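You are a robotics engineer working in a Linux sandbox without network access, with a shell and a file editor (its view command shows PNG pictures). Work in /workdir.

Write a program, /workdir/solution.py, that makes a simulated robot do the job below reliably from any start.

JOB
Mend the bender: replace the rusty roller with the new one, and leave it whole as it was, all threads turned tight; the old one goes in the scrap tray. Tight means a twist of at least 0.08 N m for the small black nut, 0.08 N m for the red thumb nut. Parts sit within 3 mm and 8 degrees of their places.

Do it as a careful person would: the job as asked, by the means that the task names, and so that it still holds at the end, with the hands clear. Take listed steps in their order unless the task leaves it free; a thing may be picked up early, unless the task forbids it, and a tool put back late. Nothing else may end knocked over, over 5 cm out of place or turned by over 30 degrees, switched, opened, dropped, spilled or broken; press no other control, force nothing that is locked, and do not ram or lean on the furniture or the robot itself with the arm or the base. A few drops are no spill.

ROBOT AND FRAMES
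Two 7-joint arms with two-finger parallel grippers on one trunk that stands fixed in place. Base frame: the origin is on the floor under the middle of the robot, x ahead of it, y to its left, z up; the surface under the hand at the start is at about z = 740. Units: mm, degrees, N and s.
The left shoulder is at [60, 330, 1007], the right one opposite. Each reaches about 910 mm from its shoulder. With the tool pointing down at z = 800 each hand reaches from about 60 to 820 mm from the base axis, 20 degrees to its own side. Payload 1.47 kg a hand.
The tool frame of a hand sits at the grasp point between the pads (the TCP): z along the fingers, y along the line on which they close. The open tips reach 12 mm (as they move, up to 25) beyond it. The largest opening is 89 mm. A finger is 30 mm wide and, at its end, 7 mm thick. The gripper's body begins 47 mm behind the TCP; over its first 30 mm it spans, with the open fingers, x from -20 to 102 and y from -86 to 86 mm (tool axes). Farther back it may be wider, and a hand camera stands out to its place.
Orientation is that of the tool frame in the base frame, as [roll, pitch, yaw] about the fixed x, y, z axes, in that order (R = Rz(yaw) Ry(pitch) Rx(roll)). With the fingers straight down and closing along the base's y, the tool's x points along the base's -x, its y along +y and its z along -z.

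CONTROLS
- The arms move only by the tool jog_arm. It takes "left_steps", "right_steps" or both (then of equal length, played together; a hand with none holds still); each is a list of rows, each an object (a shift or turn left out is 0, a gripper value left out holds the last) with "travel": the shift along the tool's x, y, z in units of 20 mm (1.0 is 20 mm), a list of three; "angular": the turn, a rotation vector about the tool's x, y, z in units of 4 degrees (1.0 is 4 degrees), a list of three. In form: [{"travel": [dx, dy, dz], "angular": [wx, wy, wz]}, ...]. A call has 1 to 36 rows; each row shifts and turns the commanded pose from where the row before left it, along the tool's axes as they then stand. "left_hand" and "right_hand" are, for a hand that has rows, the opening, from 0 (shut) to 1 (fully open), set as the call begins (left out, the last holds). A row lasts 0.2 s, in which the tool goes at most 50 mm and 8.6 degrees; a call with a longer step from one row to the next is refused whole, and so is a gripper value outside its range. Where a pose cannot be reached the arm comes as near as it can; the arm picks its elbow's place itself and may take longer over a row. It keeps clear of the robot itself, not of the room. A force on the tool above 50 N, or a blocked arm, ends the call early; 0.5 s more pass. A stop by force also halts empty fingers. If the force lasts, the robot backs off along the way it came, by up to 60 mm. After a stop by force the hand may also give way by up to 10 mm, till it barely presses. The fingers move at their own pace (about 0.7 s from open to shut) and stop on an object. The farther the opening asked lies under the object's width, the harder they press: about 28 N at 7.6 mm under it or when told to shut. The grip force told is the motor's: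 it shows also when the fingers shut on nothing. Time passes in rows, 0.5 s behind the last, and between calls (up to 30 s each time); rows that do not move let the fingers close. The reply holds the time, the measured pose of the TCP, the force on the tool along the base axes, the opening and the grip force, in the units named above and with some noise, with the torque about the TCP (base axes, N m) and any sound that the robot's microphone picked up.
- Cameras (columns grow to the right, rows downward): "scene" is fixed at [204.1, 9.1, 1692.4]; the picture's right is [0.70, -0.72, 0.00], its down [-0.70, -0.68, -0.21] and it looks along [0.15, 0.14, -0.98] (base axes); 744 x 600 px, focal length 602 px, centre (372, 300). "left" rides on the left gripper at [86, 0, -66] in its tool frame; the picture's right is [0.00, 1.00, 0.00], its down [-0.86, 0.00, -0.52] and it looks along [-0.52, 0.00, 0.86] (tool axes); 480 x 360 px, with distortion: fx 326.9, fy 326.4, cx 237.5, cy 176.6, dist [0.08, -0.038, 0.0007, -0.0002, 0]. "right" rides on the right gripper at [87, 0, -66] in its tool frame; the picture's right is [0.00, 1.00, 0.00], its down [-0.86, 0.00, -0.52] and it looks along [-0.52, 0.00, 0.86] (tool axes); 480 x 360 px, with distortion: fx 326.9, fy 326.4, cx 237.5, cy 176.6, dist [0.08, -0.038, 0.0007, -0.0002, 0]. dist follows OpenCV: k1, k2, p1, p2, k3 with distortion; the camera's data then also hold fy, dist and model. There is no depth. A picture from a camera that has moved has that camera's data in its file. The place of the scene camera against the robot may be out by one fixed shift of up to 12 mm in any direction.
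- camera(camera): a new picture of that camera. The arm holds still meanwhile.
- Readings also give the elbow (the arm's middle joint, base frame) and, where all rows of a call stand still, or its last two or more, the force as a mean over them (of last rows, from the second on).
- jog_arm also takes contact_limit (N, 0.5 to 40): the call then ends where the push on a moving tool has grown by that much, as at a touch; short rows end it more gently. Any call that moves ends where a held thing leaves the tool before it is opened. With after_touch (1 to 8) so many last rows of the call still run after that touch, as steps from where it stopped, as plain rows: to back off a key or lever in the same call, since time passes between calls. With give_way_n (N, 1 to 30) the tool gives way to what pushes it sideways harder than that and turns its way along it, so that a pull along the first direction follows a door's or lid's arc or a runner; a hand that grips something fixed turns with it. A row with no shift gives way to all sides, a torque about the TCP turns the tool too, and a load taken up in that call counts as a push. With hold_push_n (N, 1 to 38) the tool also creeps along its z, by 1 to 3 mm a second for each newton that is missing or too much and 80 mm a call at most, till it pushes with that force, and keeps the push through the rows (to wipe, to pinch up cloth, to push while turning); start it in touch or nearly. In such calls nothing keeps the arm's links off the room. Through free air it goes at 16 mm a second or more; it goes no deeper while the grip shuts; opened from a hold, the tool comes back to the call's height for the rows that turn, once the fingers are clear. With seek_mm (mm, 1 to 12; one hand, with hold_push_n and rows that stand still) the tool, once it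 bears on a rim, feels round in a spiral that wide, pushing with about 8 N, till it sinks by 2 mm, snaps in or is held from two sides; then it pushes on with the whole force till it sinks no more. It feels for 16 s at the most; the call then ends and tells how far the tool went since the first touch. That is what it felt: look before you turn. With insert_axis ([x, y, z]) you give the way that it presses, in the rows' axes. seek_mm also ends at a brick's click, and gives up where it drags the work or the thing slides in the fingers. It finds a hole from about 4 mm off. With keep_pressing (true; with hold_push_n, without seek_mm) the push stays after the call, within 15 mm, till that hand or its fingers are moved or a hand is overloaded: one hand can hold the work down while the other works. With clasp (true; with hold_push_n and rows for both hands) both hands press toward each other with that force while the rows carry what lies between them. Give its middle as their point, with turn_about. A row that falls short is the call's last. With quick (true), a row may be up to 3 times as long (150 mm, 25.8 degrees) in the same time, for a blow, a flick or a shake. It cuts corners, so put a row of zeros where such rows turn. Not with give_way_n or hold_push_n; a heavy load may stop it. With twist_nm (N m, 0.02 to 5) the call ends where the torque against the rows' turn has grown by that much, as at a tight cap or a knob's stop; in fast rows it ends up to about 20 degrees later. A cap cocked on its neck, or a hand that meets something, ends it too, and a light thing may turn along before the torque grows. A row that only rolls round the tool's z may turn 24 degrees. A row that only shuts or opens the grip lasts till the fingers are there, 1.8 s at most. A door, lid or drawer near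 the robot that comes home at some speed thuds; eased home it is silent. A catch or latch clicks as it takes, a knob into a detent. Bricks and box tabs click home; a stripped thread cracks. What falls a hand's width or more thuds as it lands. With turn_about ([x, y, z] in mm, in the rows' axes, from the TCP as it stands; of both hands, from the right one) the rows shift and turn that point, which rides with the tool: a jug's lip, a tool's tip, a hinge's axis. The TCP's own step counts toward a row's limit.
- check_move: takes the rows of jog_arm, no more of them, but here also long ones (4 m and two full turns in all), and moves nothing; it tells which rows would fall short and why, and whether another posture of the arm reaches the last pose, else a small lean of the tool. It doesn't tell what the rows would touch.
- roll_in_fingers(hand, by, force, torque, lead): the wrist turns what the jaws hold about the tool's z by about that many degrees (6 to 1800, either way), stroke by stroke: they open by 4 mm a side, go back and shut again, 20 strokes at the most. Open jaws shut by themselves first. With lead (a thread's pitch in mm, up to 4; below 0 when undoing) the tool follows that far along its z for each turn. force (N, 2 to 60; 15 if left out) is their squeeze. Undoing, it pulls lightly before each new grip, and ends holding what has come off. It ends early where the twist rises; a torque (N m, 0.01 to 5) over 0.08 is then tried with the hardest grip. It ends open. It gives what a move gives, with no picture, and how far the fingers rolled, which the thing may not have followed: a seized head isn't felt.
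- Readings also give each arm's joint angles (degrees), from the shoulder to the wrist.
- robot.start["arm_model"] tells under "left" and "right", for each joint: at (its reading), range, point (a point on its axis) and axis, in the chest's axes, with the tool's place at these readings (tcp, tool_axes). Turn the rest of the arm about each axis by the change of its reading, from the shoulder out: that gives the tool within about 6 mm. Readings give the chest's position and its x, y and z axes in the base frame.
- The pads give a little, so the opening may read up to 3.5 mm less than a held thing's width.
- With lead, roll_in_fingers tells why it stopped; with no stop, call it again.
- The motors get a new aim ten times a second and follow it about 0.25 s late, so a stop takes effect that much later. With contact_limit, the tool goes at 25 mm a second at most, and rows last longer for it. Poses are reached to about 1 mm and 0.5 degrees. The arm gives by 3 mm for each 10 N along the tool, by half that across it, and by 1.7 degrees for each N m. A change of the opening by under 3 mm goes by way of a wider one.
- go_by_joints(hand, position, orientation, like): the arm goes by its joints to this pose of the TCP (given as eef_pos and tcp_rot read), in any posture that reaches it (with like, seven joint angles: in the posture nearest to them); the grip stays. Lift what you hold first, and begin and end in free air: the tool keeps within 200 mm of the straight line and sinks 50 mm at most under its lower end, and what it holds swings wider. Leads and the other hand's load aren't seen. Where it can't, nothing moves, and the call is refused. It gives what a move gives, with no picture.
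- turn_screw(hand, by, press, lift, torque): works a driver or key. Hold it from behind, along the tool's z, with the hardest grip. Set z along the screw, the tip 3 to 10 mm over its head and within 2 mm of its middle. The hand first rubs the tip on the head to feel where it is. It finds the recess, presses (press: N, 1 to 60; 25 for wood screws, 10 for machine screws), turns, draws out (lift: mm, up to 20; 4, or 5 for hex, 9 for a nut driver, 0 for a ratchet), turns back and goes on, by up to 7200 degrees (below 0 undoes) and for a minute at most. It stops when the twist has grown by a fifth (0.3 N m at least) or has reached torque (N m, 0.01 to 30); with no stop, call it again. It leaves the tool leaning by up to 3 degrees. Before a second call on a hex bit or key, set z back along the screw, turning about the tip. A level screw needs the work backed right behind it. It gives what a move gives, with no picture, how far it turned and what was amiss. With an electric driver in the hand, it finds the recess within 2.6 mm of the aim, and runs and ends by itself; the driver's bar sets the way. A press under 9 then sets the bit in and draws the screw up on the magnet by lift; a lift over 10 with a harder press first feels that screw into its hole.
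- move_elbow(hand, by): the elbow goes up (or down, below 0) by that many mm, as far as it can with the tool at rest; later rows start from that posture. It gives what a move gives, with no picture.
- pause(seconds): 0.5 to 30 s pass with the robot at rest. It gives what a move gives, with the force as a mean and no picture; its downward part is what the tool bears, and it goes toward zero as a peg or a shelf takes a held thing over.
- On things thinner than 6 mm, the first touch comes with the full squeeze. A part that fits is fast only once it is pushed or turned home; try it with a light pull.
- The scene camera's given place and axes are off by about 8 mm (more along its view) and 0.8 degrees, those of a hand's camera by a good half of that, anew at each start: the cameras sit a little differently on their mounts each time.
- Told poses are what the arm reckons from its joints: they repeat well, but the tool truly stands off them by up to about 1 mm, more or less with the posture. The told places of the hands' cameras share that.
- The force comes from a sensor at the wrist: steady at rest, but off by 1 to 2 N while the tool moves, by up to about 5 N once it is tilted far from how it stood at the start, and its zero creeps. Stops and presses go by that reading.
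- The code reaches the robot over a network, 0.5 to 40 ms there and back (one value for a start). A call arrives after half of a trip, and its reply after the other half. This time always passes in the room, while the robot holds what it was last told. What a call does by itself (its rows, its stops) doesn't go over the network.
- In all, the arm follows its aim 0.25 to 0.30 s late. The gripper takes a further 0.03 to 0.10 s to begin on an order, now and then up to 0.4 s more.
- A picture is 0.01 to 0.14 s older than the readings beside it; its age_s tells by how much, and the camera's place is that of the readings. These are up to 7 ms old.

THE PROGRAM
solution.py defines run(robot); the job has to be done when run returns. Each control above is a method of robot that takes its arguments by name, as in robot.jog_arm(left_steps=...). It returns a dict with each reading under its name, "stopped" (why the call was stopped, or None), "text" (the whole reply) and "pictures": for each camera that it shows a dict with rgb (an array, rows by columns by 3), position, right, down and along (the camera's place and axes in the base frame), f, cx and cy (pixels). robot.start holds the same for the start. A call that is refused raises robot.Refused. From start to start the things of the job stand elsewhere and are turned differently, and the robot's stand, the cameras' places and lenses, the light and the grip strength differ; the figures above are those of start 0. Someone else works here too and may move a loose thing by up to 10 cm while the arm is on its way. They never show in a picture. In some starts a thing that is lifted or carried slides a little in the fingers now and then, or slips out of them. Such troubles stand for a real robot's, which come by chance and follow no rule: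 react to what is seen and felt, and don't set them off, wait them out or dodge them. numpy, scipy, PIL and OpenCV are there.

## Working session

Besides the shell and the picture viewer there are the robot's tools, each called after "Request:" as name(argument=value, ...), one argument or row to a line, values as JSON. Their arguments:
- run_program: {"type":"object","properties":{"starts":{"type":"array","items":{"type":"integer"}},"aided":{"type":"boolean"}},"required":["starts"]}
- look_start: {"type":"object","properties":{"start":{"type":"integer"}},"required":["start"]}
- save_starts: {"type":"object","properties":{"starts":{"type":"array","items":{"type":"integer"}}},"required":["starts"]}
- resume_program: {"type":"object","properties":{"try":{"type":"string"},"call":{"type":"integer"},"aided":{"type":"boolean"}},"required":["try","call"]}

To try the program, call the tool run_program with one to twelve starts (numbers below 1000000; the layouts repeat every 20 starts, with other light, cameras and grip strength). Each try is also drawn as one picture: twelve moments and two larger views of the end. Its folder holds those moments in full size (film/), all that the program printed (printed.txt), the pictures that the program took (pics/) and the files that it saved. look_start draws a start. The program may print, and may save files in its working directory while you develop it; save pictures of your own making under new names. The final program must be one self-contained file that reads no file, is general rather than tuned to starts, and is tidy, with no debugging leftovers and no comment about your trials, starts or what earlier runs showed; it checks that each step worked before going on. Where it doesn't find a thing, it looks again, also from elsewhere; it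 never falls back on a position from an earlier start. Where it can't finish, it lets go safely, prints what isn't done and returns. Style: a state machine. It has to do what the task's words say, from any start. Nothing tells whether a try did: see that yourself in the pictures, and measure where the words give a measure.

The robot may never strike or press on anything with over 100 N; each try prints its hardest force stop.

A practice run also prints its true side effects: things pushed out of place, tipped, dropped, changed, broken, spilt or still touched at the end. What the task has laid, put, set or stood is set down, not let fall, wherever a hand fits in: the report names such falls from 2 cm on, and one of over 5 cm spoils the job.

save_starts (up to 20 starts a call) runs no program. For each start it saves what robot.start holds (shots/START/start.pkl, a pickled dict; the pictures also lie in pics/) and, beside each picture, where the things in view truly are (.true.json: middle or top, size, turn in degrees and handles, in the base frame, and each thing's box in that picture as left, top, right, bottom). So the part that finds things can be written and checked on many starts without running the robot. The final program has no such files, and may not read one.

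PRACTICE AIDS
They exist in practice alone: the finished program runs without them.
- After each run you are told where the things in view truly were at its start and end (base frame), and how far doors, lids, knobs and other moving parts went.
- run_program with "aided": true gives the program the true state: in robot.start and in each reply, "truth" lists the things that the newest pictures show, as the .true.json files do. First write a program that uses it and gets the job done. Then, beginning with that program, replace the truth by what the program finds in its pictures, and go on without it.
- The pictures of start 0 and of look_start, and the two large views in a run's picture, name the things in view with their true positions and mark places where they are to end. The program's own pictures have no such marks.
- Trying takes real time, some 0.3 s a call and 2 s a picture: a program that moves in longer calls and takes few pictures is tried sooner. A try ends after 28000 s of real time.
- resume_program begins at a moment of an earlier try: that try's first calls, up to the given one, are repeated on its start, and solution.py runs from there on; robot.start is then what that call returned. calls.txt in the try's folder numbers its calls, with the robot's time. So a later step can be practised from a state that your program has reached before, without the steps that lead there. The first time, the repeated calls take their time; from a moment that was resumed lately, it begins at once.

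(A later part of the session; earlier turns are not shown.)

View /workdir/v/sheet.png

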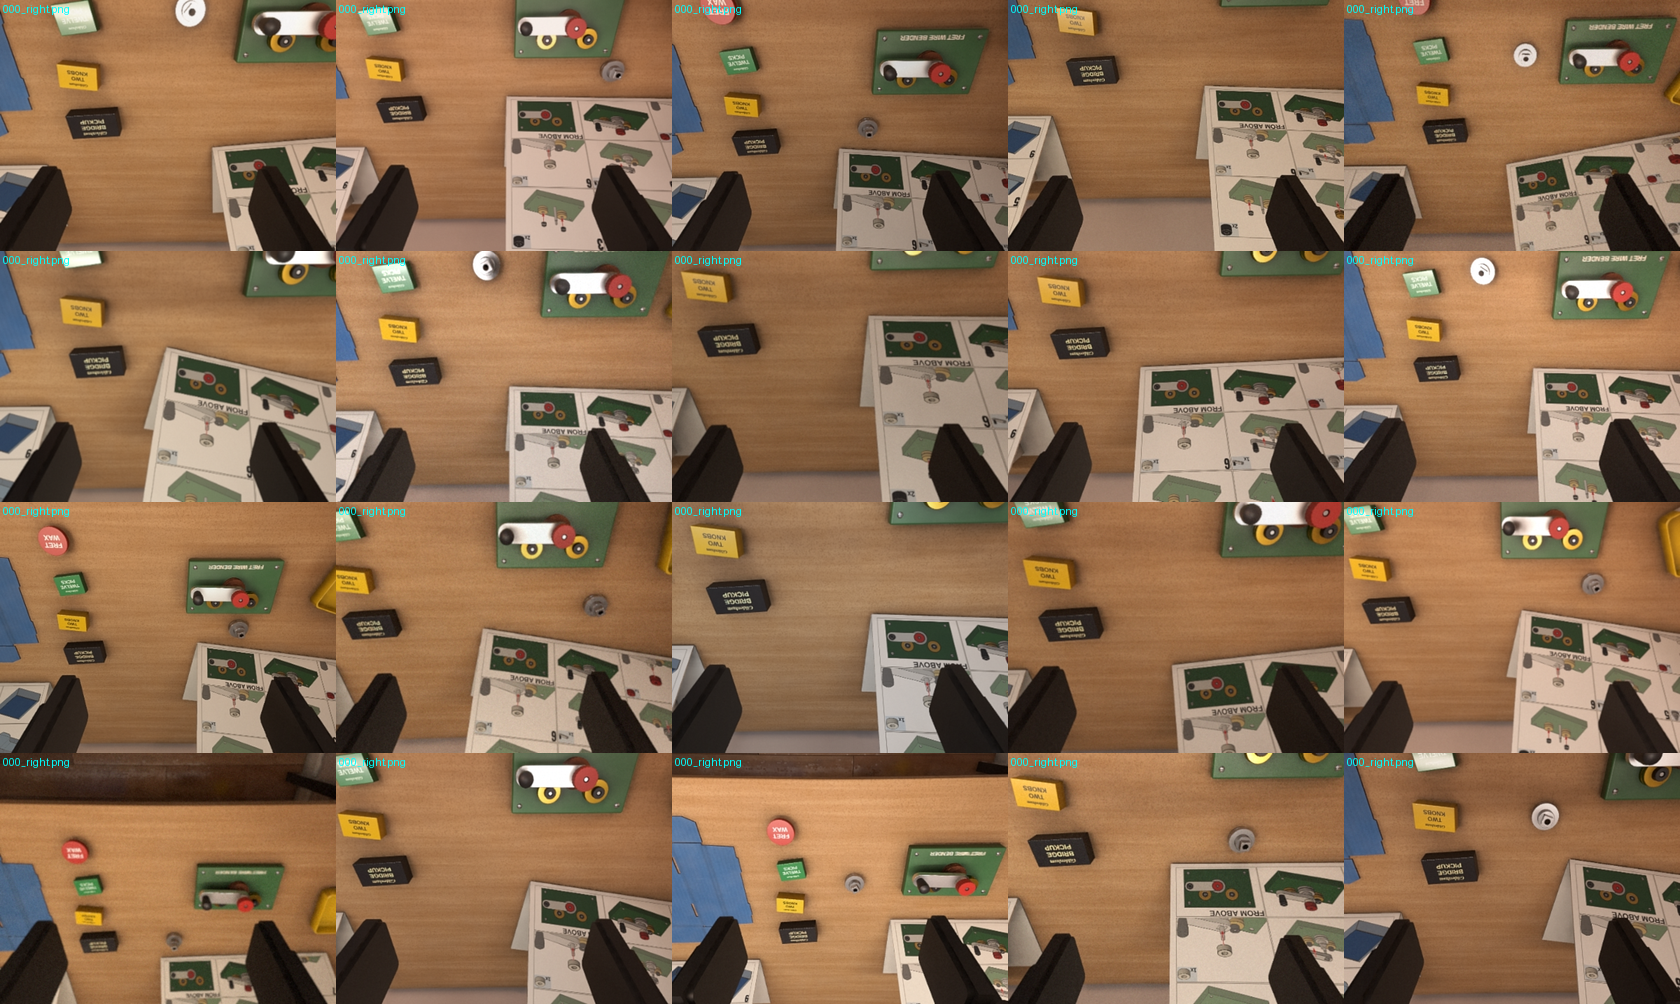

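```bash
cd /workdir; cat > dev/base3.py <<'E'
import math, time, pickle
import numpy as np
import cv2
from scipy.spatial.transform import Rotation as Rot

def rot_of(rpy):
    return Rot.from_euler('xyz', rpy, degrees=True).as_matrix()
def down(yaw=0.0, lean=0.0):
    return Rot.from_euler('z', yaw, degrees=True).as_matrix() @ np.diag([-1., 1., -1.]) @ Rot.from_euler('y', lean, degrees=True).as_matrix()
class Arm:
    def __init__(s, dev, h):
        s.d = dev; s.h = h
        s.cp, s.cR = s.pose()
        s.yaw = math.degrees(math.atan2(-s.cR[0, 1], s.cR[1, 1])); s.lean = 0.
    def get(s, k): return s.d.last[s.h + '_' + k]
    def pose(s): return np.array(s.get('eef_pos'), float), rot_of(s.get('tcp_rot'))
    def sync(s): s.cp, s.cR = s.pose()
    def mv(s, p=None, yaw=None, lean=None, grip=None, step=45., turn=8., still=0, tag='', **kw):
        p = s.cp if p is None else np.array(p, float)
        yaw = s.yaw if yaw is None else yaw; lean = s.lean if lean is None else lean
        n = max(1, math.ceil(max(np.linalg.norm(p - s.cp) / step, math.hypot(yaw - s.yaw, lean - s.lean) / turn)))
        rows = []; q, Q = s.cp, s.cR
        for i in range(1, n + 1):
            t = i / n
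            q1 = s.cp + (p - s.cp) * t; Q1 = down(s.yaw + (yaw - s.yaw) * t, s.lean + (lean - s.lean) * t)
            rows.append({'travel': (Q.T @ (q1 - q) / 20).tolist(), 'angular': (Rot.from_matrix(Q.T @ Q1).as_rotvec(degrees=True) / 4).tolist()})
            q, Q = q1, Q1
        rows += [{}] * still
        while rows:
            a = {s.h + '_steps': rows[:36]}
            if grip is not None: a[s.h + '_hand'] = grip / 88.8
            s.d.call('jog_arm', **a, **kw); rows = rows[36:]
            if s.d.last['stopped']: break
        s.yaw, s.lean = yaw, lean
        if s.d.last['stopped'] or np.linalg.norm(s.pose()[0] - p) > 2.5 or kw: s.sync()
        else: s.cp, s.cR = q, Q
        s.brief('mv %s %s %.0f %.0f' % (tag, np.round(p, 1), yaw, lean))
    def grip(s, mm):
        s.d.call('jog_arm', **{s.h + '_steps': [{}], s.h + '_hand': mm / 88.8}); s.brief('grip %s' % mm)
    def brief(s, tag):
        L = s.d.last
        extra = [l for l in L['text'].split('\n') if 'leant' in l or 'ound' in l or 'short' in l]
        print(s.h[0], tag, 't', L['time_s'], s.get('eef_pos'), s.get('tcp_rot'), 'F', s.get('force'), 'M', s.get('moment'), 'op', s.get('opening'), 'J', s.get('joint angles'), 'E', s.get('elbow'), (L['stopped'] or '')[:150], extra or '')
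    def view(s, target, dist, yaw, lean=0., tag='', **kw):
        R = down(yaw, lean)
        cam = np.array([86., 0, -66]) + dist * np.array([-0.5165, 0, 0.8562])
        s.mv(np.array(target) - R @ cam, yaw, lean, still=2, **kw)
        return s.d.pic(s.h, tag)
class Dev:
    def __init__(s, robot):
        s.r = robot; s.last = robot.start; s.log = []; s.T = {}
        s.note(robot.start)
        s.L = Arm(s, 'left'); s.R = Arm(s, 'right')
    def note(s, r):
        for t in r.get('truth', []):
            o = s.T.get(t['name'])
            if o and 'centre' in t and 'black' not in t['name'] and 'brass' not in t['name'] and (o['centre'] != t['centre'] or abs(o['yaw'] - t['yaw']) > 1 or o['tilt'] != t['tilt']):
                print('   TRUTH', t['name'], t['centre'], t['yaw'], t['tilt'], t['foot_top_z'])
            s.T[t['name']] = t
    def call(s, name, **kw):
        s.last = getattr(s.r, name)(**kw); s.note(s.last); return s.last
    def pic(s, c, tag=''):
        r = s.r.camera(camera=c); s.note(r)
        s.log.append((tag, c, r, {k: v for k, v in s.last.items() if k != 'pictures'}))
        return r['pictures'][c]
    def save(s): pickle.dump(s.log, open('log.pkl', 'wb'))
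    def at(s, n): return np.array(s.T[n]['centre'], float)
E
cat > dev/e11.py <<'E'
def run(robot):
    d = Dev(robot); L, R = d.L, d.R
    t0 = time.time(); print('wall', t0)
    try:
        p = L.cp.copy()
        L.mv([p[0], p[1], p[2] + 60], lean=-15)
        L.mv([500, p[1], 1280], lean=-45)
        L.mv([520, min(max(p[1], 250), 330), 1450], lean=-80)
        R.mv([R.cp[0], R.cp[1], 1130])
        R.mv([400, -60, 1150], -180, 31, still=2)
        d.pic('right', 'survey1'); d.pic('scene', 'scene')
        R.mv([400, 130, 1120], -180, 31, still=2)
        d.pic('right', 'survey2')
        post = d.at('red thumb nut'); c = [post[0], post[1], 790]
        R.mv([post[0] - 30, post[1] - 40, 1050], -90, 0, grip=60)
        R.view(c, 230, -90, 0, 'b-90')
        R.view(c, 230, -170, 0, 'b-170')
        R.view(c, 230, -260, 0, 'b-260')
        R.view(c, 230, -90, 0, 'b-90')
        R.view(c, 230, 0, 0, 'b0')
        n = d.at('new roller')
        R.view([n[0], n[1], 760], 230, -30, 0, 'new')
        n = d.at('new roller'); yaw = (d.T['new roller']['yaw'] + 90) % 90 - 90
        R.mv([n[0], n[1], 870], yaw, grip=40, still=2); d.pic('right', 'new near')
        n = d.at('new roller'); yaw = (d.T['new roller']['yaw'] + 90) % 90 - 90
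        R.mv([n[0], n[1], 840], yaw, still=2); d.pic('right', 'new nearer')
        n = d.at('new roller'); yaw = (d.T['new roller']['yaw'] + 90) % 90 - 90
        R.mv([n[0], n[1], 840], yaw)
        R.mv([n[0], n[1], 792], step=12, contact_limit=6)
        R.grip(0); d.pic('right', 'held')
        R.mv([n[0], n[1], 805]); d.pic('right', 'lifted')
        R.mv([n[0], n[1], 900]); d.pic('right', 'up')
        for k in range(3):
            R.mv([post[0], post[1] - 150, 900], -90); d.pic('right', 'carry')
            R.mv([n[0], n[1], 900], yaw); d.pic('right', 'carry')
        R.mv([n[0], n[1], 805]); R.mv([n[0], n[1], 785], step=3, contact_limit=3); d.pic('right', 'down')
        R.grip(40); R.mv([n[0], n[1], 930]); d.pic('right', 'left')
        t = d.at('scrap tray'); a = math.degrees(math.atan2(t[1] + 330, t[0] - 60))
        R.mv([post[0] - 20, post[1], 950], a - 180, 31)
        R.view([t[0], t[1], 744], 260, a - 180, 31, 'tray')
        t = d.at('scrap tray')
        R.view([t[0], t[1], 744], 200, a - 180, 31, 'tray')
        d.pic('scene', 'scene')
    finally:
        d.save(); print('wall', time.time(), time.time() - t0)
E
cat dev/base3.py dev/e11.py > solution.py
```

```text
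(no output)
```

Request:
run_program(
  starts=[0,1,3,13],
  aided=true,
)

```text
start 0: the program crashed; ended at 2 s after 2 calls; force stops 0; side effects: none; picture: runs/013_start0/film.png
truly, at the start (base frame, mm): new roller middle [392.0, -86.0, 758.0], turned -131.0 degrees; brass guide roller middle [426.0, 103.0, 767.0], turned -90.0 degrees; brass guide roller middle [426.0, 37.0, 767.0], turned -90.0 degrees; crank middle [403.0, 35.0, 805.0], turned -90.0 degrees; white spacer middle [403.0, 70.0, 802.0], turned -90.0 degrees; small black nut middle [426.0, 103.0, 779.0], turned -90.0 degrees; small black nut middle [426.0, 37.0, 779.0], turned -90.0 degrees; red thumb nut middle [403.0, 70.0, 813.0], turned -90.0 degrees; rusty roller middle [403.0, 70.0, 778.0], turned -90.0 degrees; scrap top [349.0, 266.0, 744.0], turned -125.0 degrees; scrap tray middle [349.0, 266.0, 754.0], turned -125.0 degrees; pick carton middle [403.0, -240.0, 749.0], turned -82.0 degrees; knob carton middle [483.0, -250.0, 752.0], turned -96.0 degrees; pickup carton middle [568.0, -240.0, 753.0], turned -86.0 degrees; wax tin middle [323.0, -250.0, 749.0], turned -90.0 degrees; bender leaflet middle [700.0, 191.0, 873.0], turned -84.0 degrees
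truly, at the end (base frame, mm): new roller middle [392.0, -86.0, 758.0], turned -131.0 degrees; brass guide roller middle [426.0, 103.0, 767.0], turned -90.0 degrees; brass guide roller middle [426.0, 37.0, 767.0], turned -90.0 degrees; crank middle [403.0, 35.0, 805.0], turned -90.0 degrees; white spacer middle [403.0, 70.0, 802.0], turned -90.0 degrees; small black nut middle [426.0, 103.0, 779.0], turned -90.0 degrees; small black nut middle [426.0, 37.0, 779.0], turned -90.0 degrees; red thumb nut middle [403.0, 70.0, 813.0], turned -90.0 degrees; rusty roller middle [403.0, 70.0, 778.0], turned -90.0 degrees; scrap top [349.0, 266.0, 744.0], turned -125.0 degrees; pick carton middle [403.0, -240.0, 749.0], turned -82.0 degrees; knob carton middle [483.0, -250.0, 752.0], turned -96.0 degrees; pickup carton middle [568.0, -240.0, 753.0], turned -86.0 degrees; wax tin middle [323.0, -250.0, 749.0], turned -90.0 degrees; scrap tray middle [349.0, 266.0, 754.0], turned -125.0 degrees; blue card box inner wall middle [453.0, -371.0, 741.0], turned to 0.0 degrees (shut 90.0, open 0.0)
truly, parts that move: blue card box inner wall turns from 90 (shut) to 0 (open) degrees: 0 at the start, 0 to 0 on the way, 0 at the end
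wall 1798049369.8440633
l mv  [ 403.1  227.1 1103.4] -0 -15 t 1.9 [403.0, 225.4, 1077.8] [180.0, 8.5, 179.6] F [-0.1, 0.0, -0.6] M [-0.01, -0.03, -0.01] op 88.8 J [46.7, -32.8, -20.9, 128.4, -15.6, 75.5, -149.3] E [-7.1, 429.1, 1279.8] stopped in row 2 (left hand): the arm was blocked (forearm on something outside); the commanded pose is now the measured one ['the left forearm leant on something, up to 17 N']
wall 1798049371.0981548 1.254091739654541
Traceback (most recent call last):
  File "solution.py", line 74, in run
    L.mv([500, p[1], 1280], lean=-45)
    ~~~~^^^^^^^^^^^^^^^^^^^^^^^^^^^^^
  File "solution.py", line 32, in mv
    s.d.call('jog_arm', **a, **kw); rows = rows[36:]
    ~~~~~~~~^^^^^^^^^^^^^^^^^^^^^^
  File "solution.py", line 61, in call
    s.last = getattr(s.r, name)(**kw); s.note(s.last); return s.last
             ~~~~~~~~~~~~~~~~~~^^^^^^
Refused: row 1 steps farther than a row can; nothing moved

start 1: the program crashed; ended at 51 s after 40 calls; force stops 0; side effects: fb roller is still touched; picture: runs/013_start1/film.png
truly, at the start (base frame, mm): new roller middle [438.0, 119.0, 758.0], turned 168.0 degrees; brass guide roller middle [376.0, 53.0, 767.0], turned -90.0 degrees; brass guide roller middle [376.0, -13.0, 767.0], turned -90.0 degrees; crank middle [353.0, -15.0, 805.0], turned -90.0 degrees; white spacer middle [353.0, 20.0, 802.0], turned -90.0 degrees; small black nut middle [376.0, 53.0, 779.0], turned -90.0 degrees; small black nut middle [376.0, -13.0, 779.0], turned -90.0 degrees; red thumb nut middle [353.0, 20.0, 813.0], turned -90.0 degrees; rusty roller middle [353.0, 20.0, 778.0], turned -90.0 degrees; scrap top [307.0, 247.0, 744.0], turned -60.0 degrees; bender leaflet middle [592.0, 130.0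, 873.0], turned -91.0 degrees; scrap tray middle [307.0, 247.0, 754.0], turned -60.0 degrees; pick carton middle [353.0, -290.0, 749.0], turned -82.0 degrees; knob carton middle [433.0, -300.0, 752.0], turned -96.0 degrees; pickup carton middle [518.0, -290.0, 753.0], turned -86.0 degrees
truly, at the end (base frame, mm): new roller middle [353.0, -132.0, 866.0], turned 90.0 degrees; brass guide roller middle [376.0, 53.0, 767.0], turned -90.0 degrees; crank middle [353.0, -15.0, 805.0], turned -90.0 degrees; white spacer middle [353.0, 20.0, 802.0], turned -90.0 degrees; small black nut middle [376.0, 53.0, 779.0], turned -90.0 degrees; red thumb nut middle [353.0, 20.0, 813.0], turned -90.0 degrees; rusty roller middle [353.0, 20.0, 778.0], turned -90.0 degrees; scrap top [307.0, 247.0, 744.0], turned -60.0 degrees; pick carton middle [353.0, -290.0, 749.0], turned -82.0 degrees; knob carton middle [433.0, -300.0, 752.0], turned -96.0 degrees; wax tin middle [273.0, -300.0, 749.0], turned -90.0 degrees; pickup carton middle [518.0, -290.0, 753.0], turned -86.0 degrees; blue card box inner wall middle [403.0, -421.0, 741.0], turned to 0.0 degrees (shut 90.0, open 0.0); bender leaflet middle [592.0, 130.0, 873.0], turned -91.0 degrees; scrap tray middle [307.0, 247.0, 754.0], turned -60.0 degrees
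truly, parts that move: blue card box inner wall turns from 90 (shut) to 0 (open) degrees: 0 at the start, 0 to 0 on the way, 0 at the end
11.1, 1209.0]  
r grip 0 t 41.6 [437.4, 119.0, 791.8] [179.9, -0.3, 167.9] F [0.4, 0.0, 0.0] M [0.03, 0.04, 0.01] op 13.9 J [26.6, 38.1, 27.5, 98.4, -21.8, 48.9, -104.3] E [244.2, -211.1, 1209.0]  
   TRUTH new roller [439.0, 118.0, 771.0] 168.0 1 [752.0, 789.0]
r mv  [438. 119. 805.] -12 0 t 42.4 [437.5, 118.6, 804.2] [-179.8, 0.1, 167.9] F [-0.2, -0.3, -1.9] M [0.03, -0.03, 0.0] op 13.9 J [26.5, 36.9, 27.9, 98.0, -21.5, 50.6, -104.4] E [239.0, -213.0, 1214.1]  
   TRUTH new roller [438.0, 118.0, 866.0] 168.0 0 [847.0, 884.0]
r mv  [438. 119. 900.] -12 0 t 43.6 [437.5, 118.6, 899.2] [-179.8, 0.1, 167.9] F [0.1, 0.0, -1.9] M [-0.01, 0.04, 0.01] op 13.9 J [24.5, 29.2, 31.4, 93.4, -16.9, 62.2, -107.3] E [213.8, -229.8, 1241.0]  
   TRUTH new roller [353.0, -132.0, 866.0] 90.0 1 [847.0, 884.0]
r mv  [ 353. -130.  900.] -90 0 t 46.2 [353.2, -130.2, 899.3] [-179.9, 0.3, 90.1] F [0.1, 0.2, -1.5] M [-0.02, 0.01, 0.0] op 13.9 J [11.3, -18.3, 22.5, 146.0, 8.5, 51.5, -62.6] E [11.1, -319.0, 1300.1]  
   TRUTH new roller [439.0, 119.0, 866.0] 168.0 0 [848.0, 884.0]
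r mv  [438. 119. 900.] -12 0 t 48.8 [438.0, 119.4, 899.7] [179.9, 0.0, 167.8] F [0.1, 0.0, -1.4] M [0.02, 0.01, -0.01] op 13.9 J [24.5, 29.2, 31.3, 93.4, -16.7, 62.0, -107.4] E [213.9, -229.9, 1240.9]  
   TRUTH new roller [353.0, -132.0, 866.0] 90.0 1 [848.0, 884.0]
r mv  [ 353. -130.  900.] -90 0 t 51.4 [352.9, -130.3, 899.4] [179.9, 0.2, 90.1] F [-0.2, -0.3, -1.6] M [0.04, -0.03, 0.0] op 13.9 J [11.4, -18.5, 22.5, 146.1, 8.7, 51.3, -62.7] E [10.0, -319.9, 1300.0]  
wall 1798049411.0169334 47.10339975357056
Traceback (most recent call last):
  File "solution.py", line 101, in run
    R.mv([post[0], post[1] - 150, 900], -90); d.pic('right', 'carry')
                                              ~~~~~^^^^^^^^^^^^^^^^^^
  File "solution.py", line 63, in pic
    r = s.r.camera(camera=c); s.note(r)
                              ~~~~~~^^^
  File "solution.py", line 57, in note
    if o and 'centre' in t and 'black' not in t['name'] and 'brass' not in t['name'] and (o['centre'] != t['centre'] or abs(o['yaw'] - t['yaw']) > 1 or o['tilt'] != t['tilt']):
                                                                                                                            ~^^^^^^^
KeyError: 'yaw'

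start 3: the program crashed; ended at 34 s after 22 calls; force stops 0; side effects: none; picture: runs/013_start3/film.png
truly, at the start (base frame, mm): new roller middle [255.0, -102.0, 758.0], turned 53.0 degrees; brass guide roller middle [376.0, 153.0, 767.0], turned -90.0 degrees; brass guide roller middle [376.0, 87.0, 767.0], turned -90.0 degrees; crank middle [353.0, 85.0, 805.0], turned -90.0 degrees; small black nut middle [376.0, 153.0, 779.0], turned -90.0 degrees; small black nut middle [376.0, 87.0, 779.0], turned -90.0 degrees; red thumb nut middle [353.0, 120.0, 813.0], turned -90.0 degrees; rusty roller middle [353.0, 120.0, 778.0], turned -90.0 degrees; scrap top [353.0, 367.0, 744.0], turned -73.0 degrees; scrap tray middle [353.0, 367.0, 754.0], turned -73.0 degrees; pickup carton middle [518.0, -190.0, 753.0], turned -86.0 degrees; knob carton middle [433.0, -200.0, 752.0], turned -96.0 degrees; pick carton middle [353.0, -190.0, 749.0], turned -82.0 degrees; bender leaflet middle [656.0, 227.0, 873.0], turned -92.0 degrees; wax tin middle [273.0, -200.0, 749.0], turned -90.0 degrees
truly, at the end (base frame, mm): new roller middle [255.0, -102.0, 758.0], turned 53.0 degrees; brass guide roller middle [376.0, 153.0, 767.0], turned -90.0 degrees; brass guide roller middle [376.0, 87.0, 767.0], turned -90.0 degrees; crank middle [353.0, 85.0, 805.0], turned -90.0 degrees; small black nut middle [376.0, 153.0, 779.0], turned -90.0 degrees; small black nut middle [376.0, 87.0, 779.0], turned -90.0 degrees; red thumb nut middle [353.0, 120.0, 813.0], turned -90.0 degrees; rusty roller middle [353.0, 120.0, 778.0], turned -90.0 degrees; scrap top [353.0, 367.0, 744.0], turned -73.0 degrees; wax tin middle [273.0, -200.0, 749.0], turned -90.0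 degrees; pick carton middle [353.0, -190.0, 749.0], turned -82.0 degrees; knob carton middle [433.0, -200.0, 752.0], turned -96.0 degrees; blue card box inner wall middle [403.0, -321.0, 741.0], turned to 0.0 degrees (shut 90.0, open 0.0); blue card box right front ear middle [275.0, -381.0, 741.0], turned to -0.0 degrees (shut 90.0, open 0.0); pickup carton middle [518.0, -190.0, 753.0], turned -86.0 degrees; blue card box wall top middle [403.0, -350.0, 741.0], turned to 0.0 degrees (shut 90.0, open 0.0)
truly, parts that move: blue card box inner wall turns from 90 (shut) to 0 (open) degrees: 0 at the start, 0 to 0 on the way, 0 at the end; blue card box right front ear turns from 90 (shut) to 0 (open) degrees: -0 at the start, -0 to -0 on the way, -0 at the end; blue card box wall top turns from 90 (shut) to 0 (open) degrees: 0 at the start, 0 to 0 on the way, 0 at the end
93.6, -8.6, 64.4, 58.3] E [34.9, -219.1, 1282.0]  
r mv  [ 323.   80. 1050.] -90 0 t 15.2 [323.1, 80.0, 1049.7] [-179.7, -0.3, 90.1] F [-0.2, 0.4, 0.3] M [-0.08, -0.04, 0.0] op 60.1 J [-21.3, 28.3, 95.6, 100.4, -28.0, 83.2, -11.6] E [203.9, -330.0, 1267.0]  
r mv  [353.  152.8 920.9] -90 0 t 17.0 [352.1, 152.5, 921.1] [-180.0, 0.1, 90.0] F [-0.2, 0.1, 0.4] M [-0.02, -0.04, -0.01] op 60.1 J [5.7, 41.2, 70.0, 96.0, -40.5, 72.4, -5.6] E [261.0, -260.0, 1215.9]  
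r mv  [385.3 125.7 920.9] -170 0 t 20.0 [384.8, 125.6, 920.8] [179.9, 0.1, 10.2] F [0.0, 0.3, 0.4] M [-0.04, -0.01, 0.0] op 60.1 J [7.8, 31.2, 57.1, 98.3, -28.3, 66.4, 62.8] E [228.0, -261.9, 1243.0]  
r mv  [358.7  87.7 920.9] -260 0 t 23.3 [359.0, 87.3, 921.0] [179.8, 0.1, -80.1] F [-0.1, 0.2, 0.0] M [-0.05, -0.01, 0.0] op 60.1 J [12.8, 14.9, 44.9, 111.1, -12.1, 58.8, 143.1] E [160.1, -269.0, 1280.9]  
r mv  [353.  152.8 920.9] -90 0 t 28.7 [352.7, 152.5, 921.5] [-179.9, -0.2, 90.2] F [0.0, 0.3, 0.1] M [-0.05, -0.01, 0.0] op 60.1 J [5.6, 41.0, 69.8, 96.1, -40.2, 72.1, -6.2] E [259.8, -261.0, 1216.0]  
r mv  [320.2 120.  920.9] 0 0 t 32.0 [320.1, 120.1, 921.4] [179.9, 0.0, 180.0] F [0.1, 0.5, -0.1] M [-0.09, 0.02, 0.0] op 60.1 J [-6.8, 50.5, 87.8, 106.1, -52.0, 78.0, -85.5] E [291.9, -305.0, 1191.9]  
r mv  [226.6 -85.6 890.9] -30 0 t 34.2 [226.8, -85.4, 890.9] [179.8, -0.2, 150.2] F [-0.2, 0.2, 0.4] M [-0.03, -0.04, -0.01] op 60.1 J [-59.4, 58.3, 120.5, 153.4, -49.7, 73.8, -53.3] E [219.1, -510.1, 1184.0]  
wall 1798049395.175008 25.53978395462036
Traceback (most recent call last):
  File "solution.py", line 89, in run
    R.view([n[0], n[1], 760], 230, -30, 0, 'new')
    ~~~~~~^^^^^^^^^^^^^^^^^^^^^^^^^^^^^^^^^^^^^^^
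  File "solution.py", line 48, in view
    return s.d.pic(s.h, tag)
           ~~~~~~~^^^^^^^^^^
  File "solution.py", line 63, in pic
    r = s.r.camera(camera=c); s.note(r)
                              ~~~~~~^^^
  File "solution.py", line 57, in note
    if o and 'centre' in t and 'black' not in t['name'] and 'brass' not in t['name'] and (o['centre'] != t['centre'] or abs(o['yaw'] - t['yaw']) > 1 or o['tilt'] != t['tilt']):
                                                                                                                            ~^^^^^^^
KeyError: 'yaw'

start 13: the program crashed; ended at 2 s after 2 calls; force stops 0; side effects: none; picture: runs/013_start13/film.png
truly, at the start (base frame, mm): new roller middle [298.0, 164.0, 758.0], turned 148.0 degrees; brass guide roller middle [426.0, 103.0, 767.0], turned -90.0 degrees; brass guide roller middle [426.0, 37.0, 767.0], turned -90.0 degrees; crank middle [403.0, 36.0, 805.0], turned -90.0 degrees; white spacer middle [403.0, 70.0, 802.0], turned -90.0 degrees; small black nut middle [426.0, 103.0, 779.0], turned -90.0 degrees; small black nut middle [426.0, 37.0, 779.0], turned -90.0 degrees; red thumb nut middle [403.0, 70.0, 813.0], turned -90.0 degrees; rusty roller middle [403.0, 70.0, 778.0], turned -90.0 degrees; scrap top [436.0, 294.0, 744.0], turned -118.0 degrees; knob carton middle [483.0, -250.0, 752.0], turned -96.0 degrees; pick carton middle [403.0, -240.0, 749.0], turned -82.0 degrees; pickup carton middle [568.0, -240.0, 753.0], turned -86.0 degrees; wax tin middle [323.0, -250.0, 749.0], turned -90.0 degrees; scrap tray middle [436.0, 294.0, 754.0], turned -118.0 degrees; bender leaflet middle [727.0, 140.0, 873.0], turned -81.0 degrees
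truly, at the end (base frame, mm): new roller middle [298.0, 164.0, 758.0], turned 148.0 degrees; brass guide roller middle [426.0, 103.0, 767.0], turned -90.0 degrees; brass guide roller middle [426.0, 37.0, 767.0], turned -90.0 degrees; crank middle [403.0, 36.0, 805.0], turned -90.0 degrees; white spacer middle [403.0, 70.0, 802.0], turned -90.0 degrees; small black nut middle [426.0, 103.0, 779.0], turned -90.0 degrees; small black nut middle [426.0, 37.0, 779.0], turned -90.0 degrees; red thumb nut middle [403.0, 70.0, 813.0], turned -90.0 degrees; rusty roller middle [403.0, 70.0, 778.0], turned -90.0 degrees; scrap top [436.0, 294.0, 744.0], turned -118.0 degrees; knob carton middle [483.0, -250.0, 752.0], turned -96.0 degrees; pick carton middle [403.0, -240.0, 749.0], turned -82.0 degrees; pickup carton middle [568.0, -240.0, 753.0], turned -86.0 degrees; wax tin middle [323.0, -250.0, 749.0], turned -90.0 degrees; bender leaflet middle [727.0, 140.0, 873.0], turned -81.0 degrees; blue card box inner wall middle [453.0, -371.0, 741.0], turned to 0.0 degrees (shut 90.0, open 0.0)
truly, parts that move: blue card box inner wall turns from 90 (shut) to 0 (open) degrees: 0 at the start, 0 to 0 on the way, 0 at the end
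wall 1798049362.9219837
l mv  [ 446.6  440.1 1136.5] -0 -15 t 1.0 [446.6, 439.8, 1136.8] [179.8, 14.8, 179.9] F [0.4, 0.4, -0.1] M [-0.02, 0.04, -0.02] op 88.8 J [-49.6, -28.1, 22.8, 117.2, 17.8, 76.1, 149.5] E [14.0, 244.0, 1287.9]  
wall 1798049364.4473994 1.5254158973693848
Traceback (most recent call last):
  File "solution.py", line 74, in run
    L.mv([500, p[1], 1280], lean=-45)
    ~~~~^^^^^^^^^^^^^^^^^^^^^^^^^^^^^
  File "solution.py", line 32, in mv
    s.d.call('jog_arm', **a, **kw); rows = rows[36:]
    ~~~~~~~~^^^^^^^^^^^^^^^^^^^^^^
  File "solution.py", line 61, in call
    s.last = getattr(s.r, name)(**kw); s.note(s.last); return s.last
                                       ~~~~~~^^^^^^^^
  File "solution.py", line 57, in note
    if o and 'centre' in t and 'black' not in t['name'] and 'brass' not in t['name'] and (o['centre'] != t['centre'] or abs(o['yaw'] - t['yaw']) > 1 or o['tilt'] != t['tilt']):
                                                                                                                            ~^^^^^^^
KeyError: 'yaw'
```

```bash
cd /workdir; head -9 runs/013_start1/printed.txt | cut -c1-260; head -9 runs/013_start3/printed.txt| cut -c1-260; python3 - <<'E'
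import pickle
for s in range(20):
    st=pickle.load(open(f'shots/{s}/start.pkl','rb'))
    print(s, st['left_joint angles'], st['left_elbow'], st['right_joint angles'], st['chest position'])
st=pickle.load(open('shots/0/start.pkl','rb'));print(st['arm_model']['left'])
E
```

```text
wall 1798049363.913534
l mv  [ 503.   335.7 1076.8] -0 -15 t 1.0 [502.9, 335.2, 1077.2] [-180.0, 15.0, 180.0] F [0.0, 0.2, 0.5] M [-0.06, 0.03, 0.0] op 88.7 J [82.6, 65.1, -125.7, 116.9, 61.4, 96.2, 133.8] E [135.1, 85.0, 1158.1]  
l mv  [ 500.   335.7 1280. ] -0 -45 t 2.6 [499.5, 335.7, 1281.0] [-179.9, 44.8, -179.8] F [-0.5, 0.3, 1.2] M [-0.02, 0.07, -0.02] op 88.7 J [87.2, 61.4, -145.9, 110.0, 70.3, 91.2, 135.7] E [100.8, 94.9, 1186.0]  
l mv  [ 520.  330. 1450.] -0 -80 t 4.3 [519.7, 330.1, 1450.5] [-179.8, 79.9, -179.9] F [-1.0, -0.9, 2.9] M [0.02, 0.4, 0.12] op 88.7 J [85.8, 61.3, -149.8, 106.6, 94.6, 71.2, 134.0] E [104.1, 97.1, 1186.9]  
r mv  [ 382.9  -83.6 1130. ] -0 0 t 5.1 [382.7, -83.9, 1129.3] [180.0, 0.0, 180.0] F [0.4, 0.2, 0.2] M [-0.03, 0.05, 0.01] op 88.7 J [44.2, -12.9, -5.8, 103.8, -1.3, 89.0, -141.5] E [52.8, -343.8, 1304.2]  
r mv  [ 400.  -60. 1150.] -180 31 t 10.7 [399.9, -59.9, 1150.0] [-180.0, -31.1, -0.1] F [0.2, 0.1, 0.6] M [-0.01, 0.07, 0.0] op 88.7 J [9.0, -30.6, 30.1, 121.6, -4.8, 60.7, 40.3] E [-53.1, -321.0, 1281.9]  
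r mv  [ 400.  130. 1120.] -180 31 t 12.5 [399.9, 120.9, 1121.8] [-180.0, -31.1, 0.0] F [0.5, 0.2, 0.3] M [-0.03, 0.08, -0.01] op 88.7 J [6.6, 8.7, 61.9, 93.6, -38.1, 72.9, 76.0] E [123.0, -275.9, 1292.9]  ['right hand out of reach, approached as far as the arm
r mv  [ 323.  -20. 1050.] -90 0 t 15.5 [322.7, -20.4, 1050.4] [-180.0, -0.4, 89.9] F [-0.1, -0.1, 0.3] M [0.02, -0.03, -0.02] op 60.0 J [14.0, -17.2, 30.7, 118.2, 9.2, 76.6, -48.4] E [10.9, -315.0, 1300.0]  
r mv  [353.   52.8 920.9] -90 0 t 17.3 [352.4, 52.5, 920.2] [-179.9, -0.4, 89.8] F [0.2, 0.0, 0.1] M [0.0, 0.02, -0.01] op 60.0 J [16.0, 6.2, 37.5, 119.1, -4.2, 55.8, -34.1] E [120.9, -279.0, 1294.0]  
wall 1798049369.6352248
l mv  [ 409.   411.8 1172.9] -0 -15 t 1.0 [408.9, 411.8, 1173.2] [-179.9, 14.8, 179.9] F [0.5, 0.8, 0.2] M [-0.11, 0.08, -0.03] op 88.9 J [-56.5, -36.8, 24.7, 115.3, 23.1, 86.4, 146.2] E [2.1, 202.9, 1270.0]  
l mv  [ 500.   411.8 1280. ] -0 -45 t 2.4 [499.9, 411.8, 1280.1] [-179.9, 44.7, -179.8] F [2.2, 1.1, 0.2] M [-0.1, 0.28, -0.08] op 88.9 J [-53.8, -35.5, 23.2, 112.1, 38.1, 63.0, 144.5] E [-1.0, 212.1, 1274.0]  
l mv  [ 520.  330. 1450.] -0 -80 t 3.9 [519.5, 330.1, 1451.0] [179.9, 79.9, 180.0] F [3.6, 1.5, 0.6] M [-0.04, 0.19, -0.19] op 88.9 J [-49.0, -41.0, 27.5, 108.6, 57.2, 35.3, 142.9] E [-25.0, 195.0, 1259.1]  
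r mv  [ 461.2  -40.3 1130. ] -0 0 t 4.7 [461.0, -40.6, 1129.5] [180.0, -0.1, 180.0] F [0.1, 0.3, -0.1] M [-0.05, 0.01, 0.0] op 88.9 J [23.1, 5.0, 13.6, 84.4, -1.1, 90.7, -143.4] E [125.1, -289.0, 1293.9]  
r mv  [ 400.  -60. 1150.] -180 31 t 10.2 [400.3, -60.2, 1149.6] [-180.0, -30.9, 0.0] F [-0.7, -1.1, 0.8] M [0.13, -0.03, 0.07] op 88.9 J [-1.3, -34.2, 36.8, 121.5, 2.9, 60.7, 34.2] E [-69.1, -294.9, 1272.9]  
r mv  [ 400.  130. 1120.] -180 31 t 12.3 [399.5, 130.3, 1120.7] [-180.0, -30.9, 0.0] F [-0.9, -1.0, 0.9] M [0.14, -0.02, 0.08] op 88.9 J [-50.5, -17.9, 102.9, 93.6, -8.6, 64.4, 58.3] E [34.9, -219.1, 1282.0]  
r mv  [ 323.   80. 1050.] -90 0 t 15.2 [323.1, 80.0, 1049.7] [-179.7, -0.3, 90.1] F [-0.2, 0.4, 0.3] M [-0.08, -0.04, 0.0] op 60.1 J [-21.3, 28.3, 95.6, 100.4, -28.0, 83.2, -11.6] E [203.9, -330.0, 1267.0]  
r mv  [353.  152.8 920.9] -90 0 t 17.0 [352.1, 152.5, 921.1] [-180.0, 0.1, 90.0] F [-0.2, 0.1, 0.4] M [-0.02, -0.04, -0.01] op 60.1 J [5.7, 41.2, 70.0, 96.0, -40.5, 72.4, -5.6] E [261.0, -260.0, 1215.9]  
0 [50.9, -27.2, -27.6, 127.0, -12.5, 77.7, -151.4] [19.9, 416.9, 1288.9] [45.9, -8.1, -16.5, 115.3, -2.4, 72.5, -149.8] [0.1, -0.0, 1006.9]
1 [75.1, 64.0, -114.6, 110.8, 56.4, 101.2, 135.1] [171.1, 96.9, 1154.9] [44.3, -13.7, -5.9, 108.9, -1.4, 84.7, -141.3] [0.0, 0.1, 1006.9]
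2 [51.1, -26.5, -27.8, 128.0, -12.4, 76.0, -151.2] [23.0, 415.1, 1290.1] [43.6, -13.5, -4.9, 114.3, -1.2, 79.0, -141.1] [0.1, -0.0, 1007.0]
3 [-59.2, -28.9, 33.6, 114.6, 15.4, 89.8, 150.9] [31.9, 226.8, 1285.0] [23.1, 4.3, 13.5, 87.9, -0.9, 87.9, -143.5] [0.0, 0.0, 1007.0]
4 [69.0, 64.6, -119.1, 105.8, 56.0, 107.8, 131.0] [194.1, 109.9, 1156.1] [36.4, -9.8, 3.2, 106.4, 0.4, 83.3, -140.4] [-0.3, -0.1, 1007.1]
5 [20.2, -27.6, -5.2, 126.4, -2.4, 81.1, -164.0] [-22.0, 365.0, 1291.1] [82.0, -26.2, -49.6, 122.3, -20.3, 76.2, -139.5] [-0.1, 0.1, 1006.9]
6 [51.5, -40.8, -29.0, 126.8, -18.4, 90.3, -151.4] [-18.0, 468.2, 1259.0] [38.6, -6.6, 3.4, 109.3, 0.4, 77.3, -138.2] [-0.1, -0.1, 1007.1]
7 [-54.8, -27.8, 44.2, 120.9, 19.2, 80.2, 162.6] [30.0, 225.2, 1284.1] [34.6, -6.6, -5.0, 110.1, -0.6, 76.5, -150.2] [0.0, 0.2, 1007.0]
8 [18.0, -28.3, -3.9, 127.1, -1.9, 81.1, -165.2] [-27.0, 362.0, 1290.1] [48.3, -9.1, -18.9, 111.8, -3.0, 76.7, -149.6] [-0.0, 0.0, 1007.1]
9 [38.6, -18.5, -14.8, 119.3, -4.7, 78.8, -154.6] [33.0, 369.0, 1300.9] [57.7, -24.7, -20.0, 116.9, -8.3, 86.6, -140.0] [-0.0, -0.0, 1006.9]
10 [18.4, -27.9, -4.0, 128.6, -1.9, 79.3, -164.8] [-25.1, 362.1, 1289.9] [52.8, -16.8, -14.1, 110.7, -4.1, 85.5, -140.4] [0.0, 0.0, 1007.0]
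11 [30.4, -13.2, -24.5, 121.5, -5.8, 70.5, -171.6] [54.0, 358.9, 1303.0] [37.5, -11.4, 1.5, 115.1, 0.3, 76.3, -141.1] [0.1, -0.1, 1007.1]
12 [31.3, -16.3, -7.7, 116.1, -2.2, 80.1, -155.7] [36.1, 352.9, 1303.0] [59.5, -10.9, -29.8, 116.6, -5.7, 73.0, -148.1] [0.0, -0.1, 1007.0]
13 [-51.5, -17.6, 30.1, 114.2, 8.9, 81.2, 156.1] [51.7, 278.2, 1300.1] [26.7, -1.6, 5.5, 111.7, 0.2, 70.0, -147.8] [0.0, 0.0, 1007.1]
14 [20.2, -16.4, -11.4, 122.1, -3.3, 74.0, -169.8] [32.2, 351.1, 1303.1] [36.4, -8.9, 3.5, 103.3, 0.6, 85.6, -140.4] [-0.1, -0.0, 1007.1]
15 [21.8, -24.8, -5.1, 118.5, -2.2, 86.3, -162.7] [-8.9, 362.1, 1295.0] [57.1, -23.1, -19.3, 118.2, -7.4, 83.6, -140.1] [-0.0, 0.0, 1006.9]
16 [37.3, -29.2, -27.3, 129.6, -13.3, 77.2, -163.9] [-6.9, 411.0, 1286.0] [37.7, -7.3, 3.8, 111.1, 0.5, 76.2, -138.7] [0.1, 0.0, 1007.0]
17 [24.4, -29.6, 2.0, 121.1, 0.9, 88.5, -153.9] [-30.8, 368.9, 1288.0] [80.3, -31.5, -45.8, 117.8, -22.1, 85.7, -139.3] [0.0, 0.0, 1006.8]
18 [26.1, -23.0, -7.4, 126.3, -2.9, 76.6, -159.9] [2.9, 364.9, 1297.1] [35.4, -6.4, -5.7, 113.9, -0.7, 72.5, -150.2] [0.0, 0.2, 1006.9]
19 [39.5, -15.3, -14.3, 121.1, -3.9, 73.8, -153.3] [46.1, 357.9, 1302.9] [80.5, -30.4, -49.3, 126.1, -23.3, 76.0, -138.7] [0.0, -0.0, 1007.0]
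{'at': [50.88, -27.19, -27.58, 127.04, -12.5, 77.72, -151.41], 'range': [[-175.0, 175.0], [-116.0, 118.0], [-175.0, 175.0], [-3.0, 181.0], [-175.0, 175.0], [-95.0, 178.0], [-175.0, 175.0]], 'point': [[60.0, 330.0, 0.0], [60.0, 330.0, 0.0], [-24.5, 433.9, 260.6], [20.5, 417.1, 281.9], [336.3, 263.6, 283.0], [336.3, 263.6, 283.0], [403.0, 227.1, 186.1]], 'axis': [[0.0, 0.0, -1.0], [0.7759, 0.6309, 0.0], [0.2883, -0.3546, -0.8895], [0.428, 0.8787, -0.2116], [-0.8574, 0.4688, 0.2125], [0.4797, 0.8774, -0.0001], [-0.0001, 0.0001, 1.0]], 'slides': [False, False, False, False, False, False, False], 'tcp': [403.0, 227.1, 36.3], 'tool_axes': [[-1.0, 0.0013, -0.0001], [0.0013, 1.0, -0.0001], [0.0001, -0.0001, -1.0]]}
```

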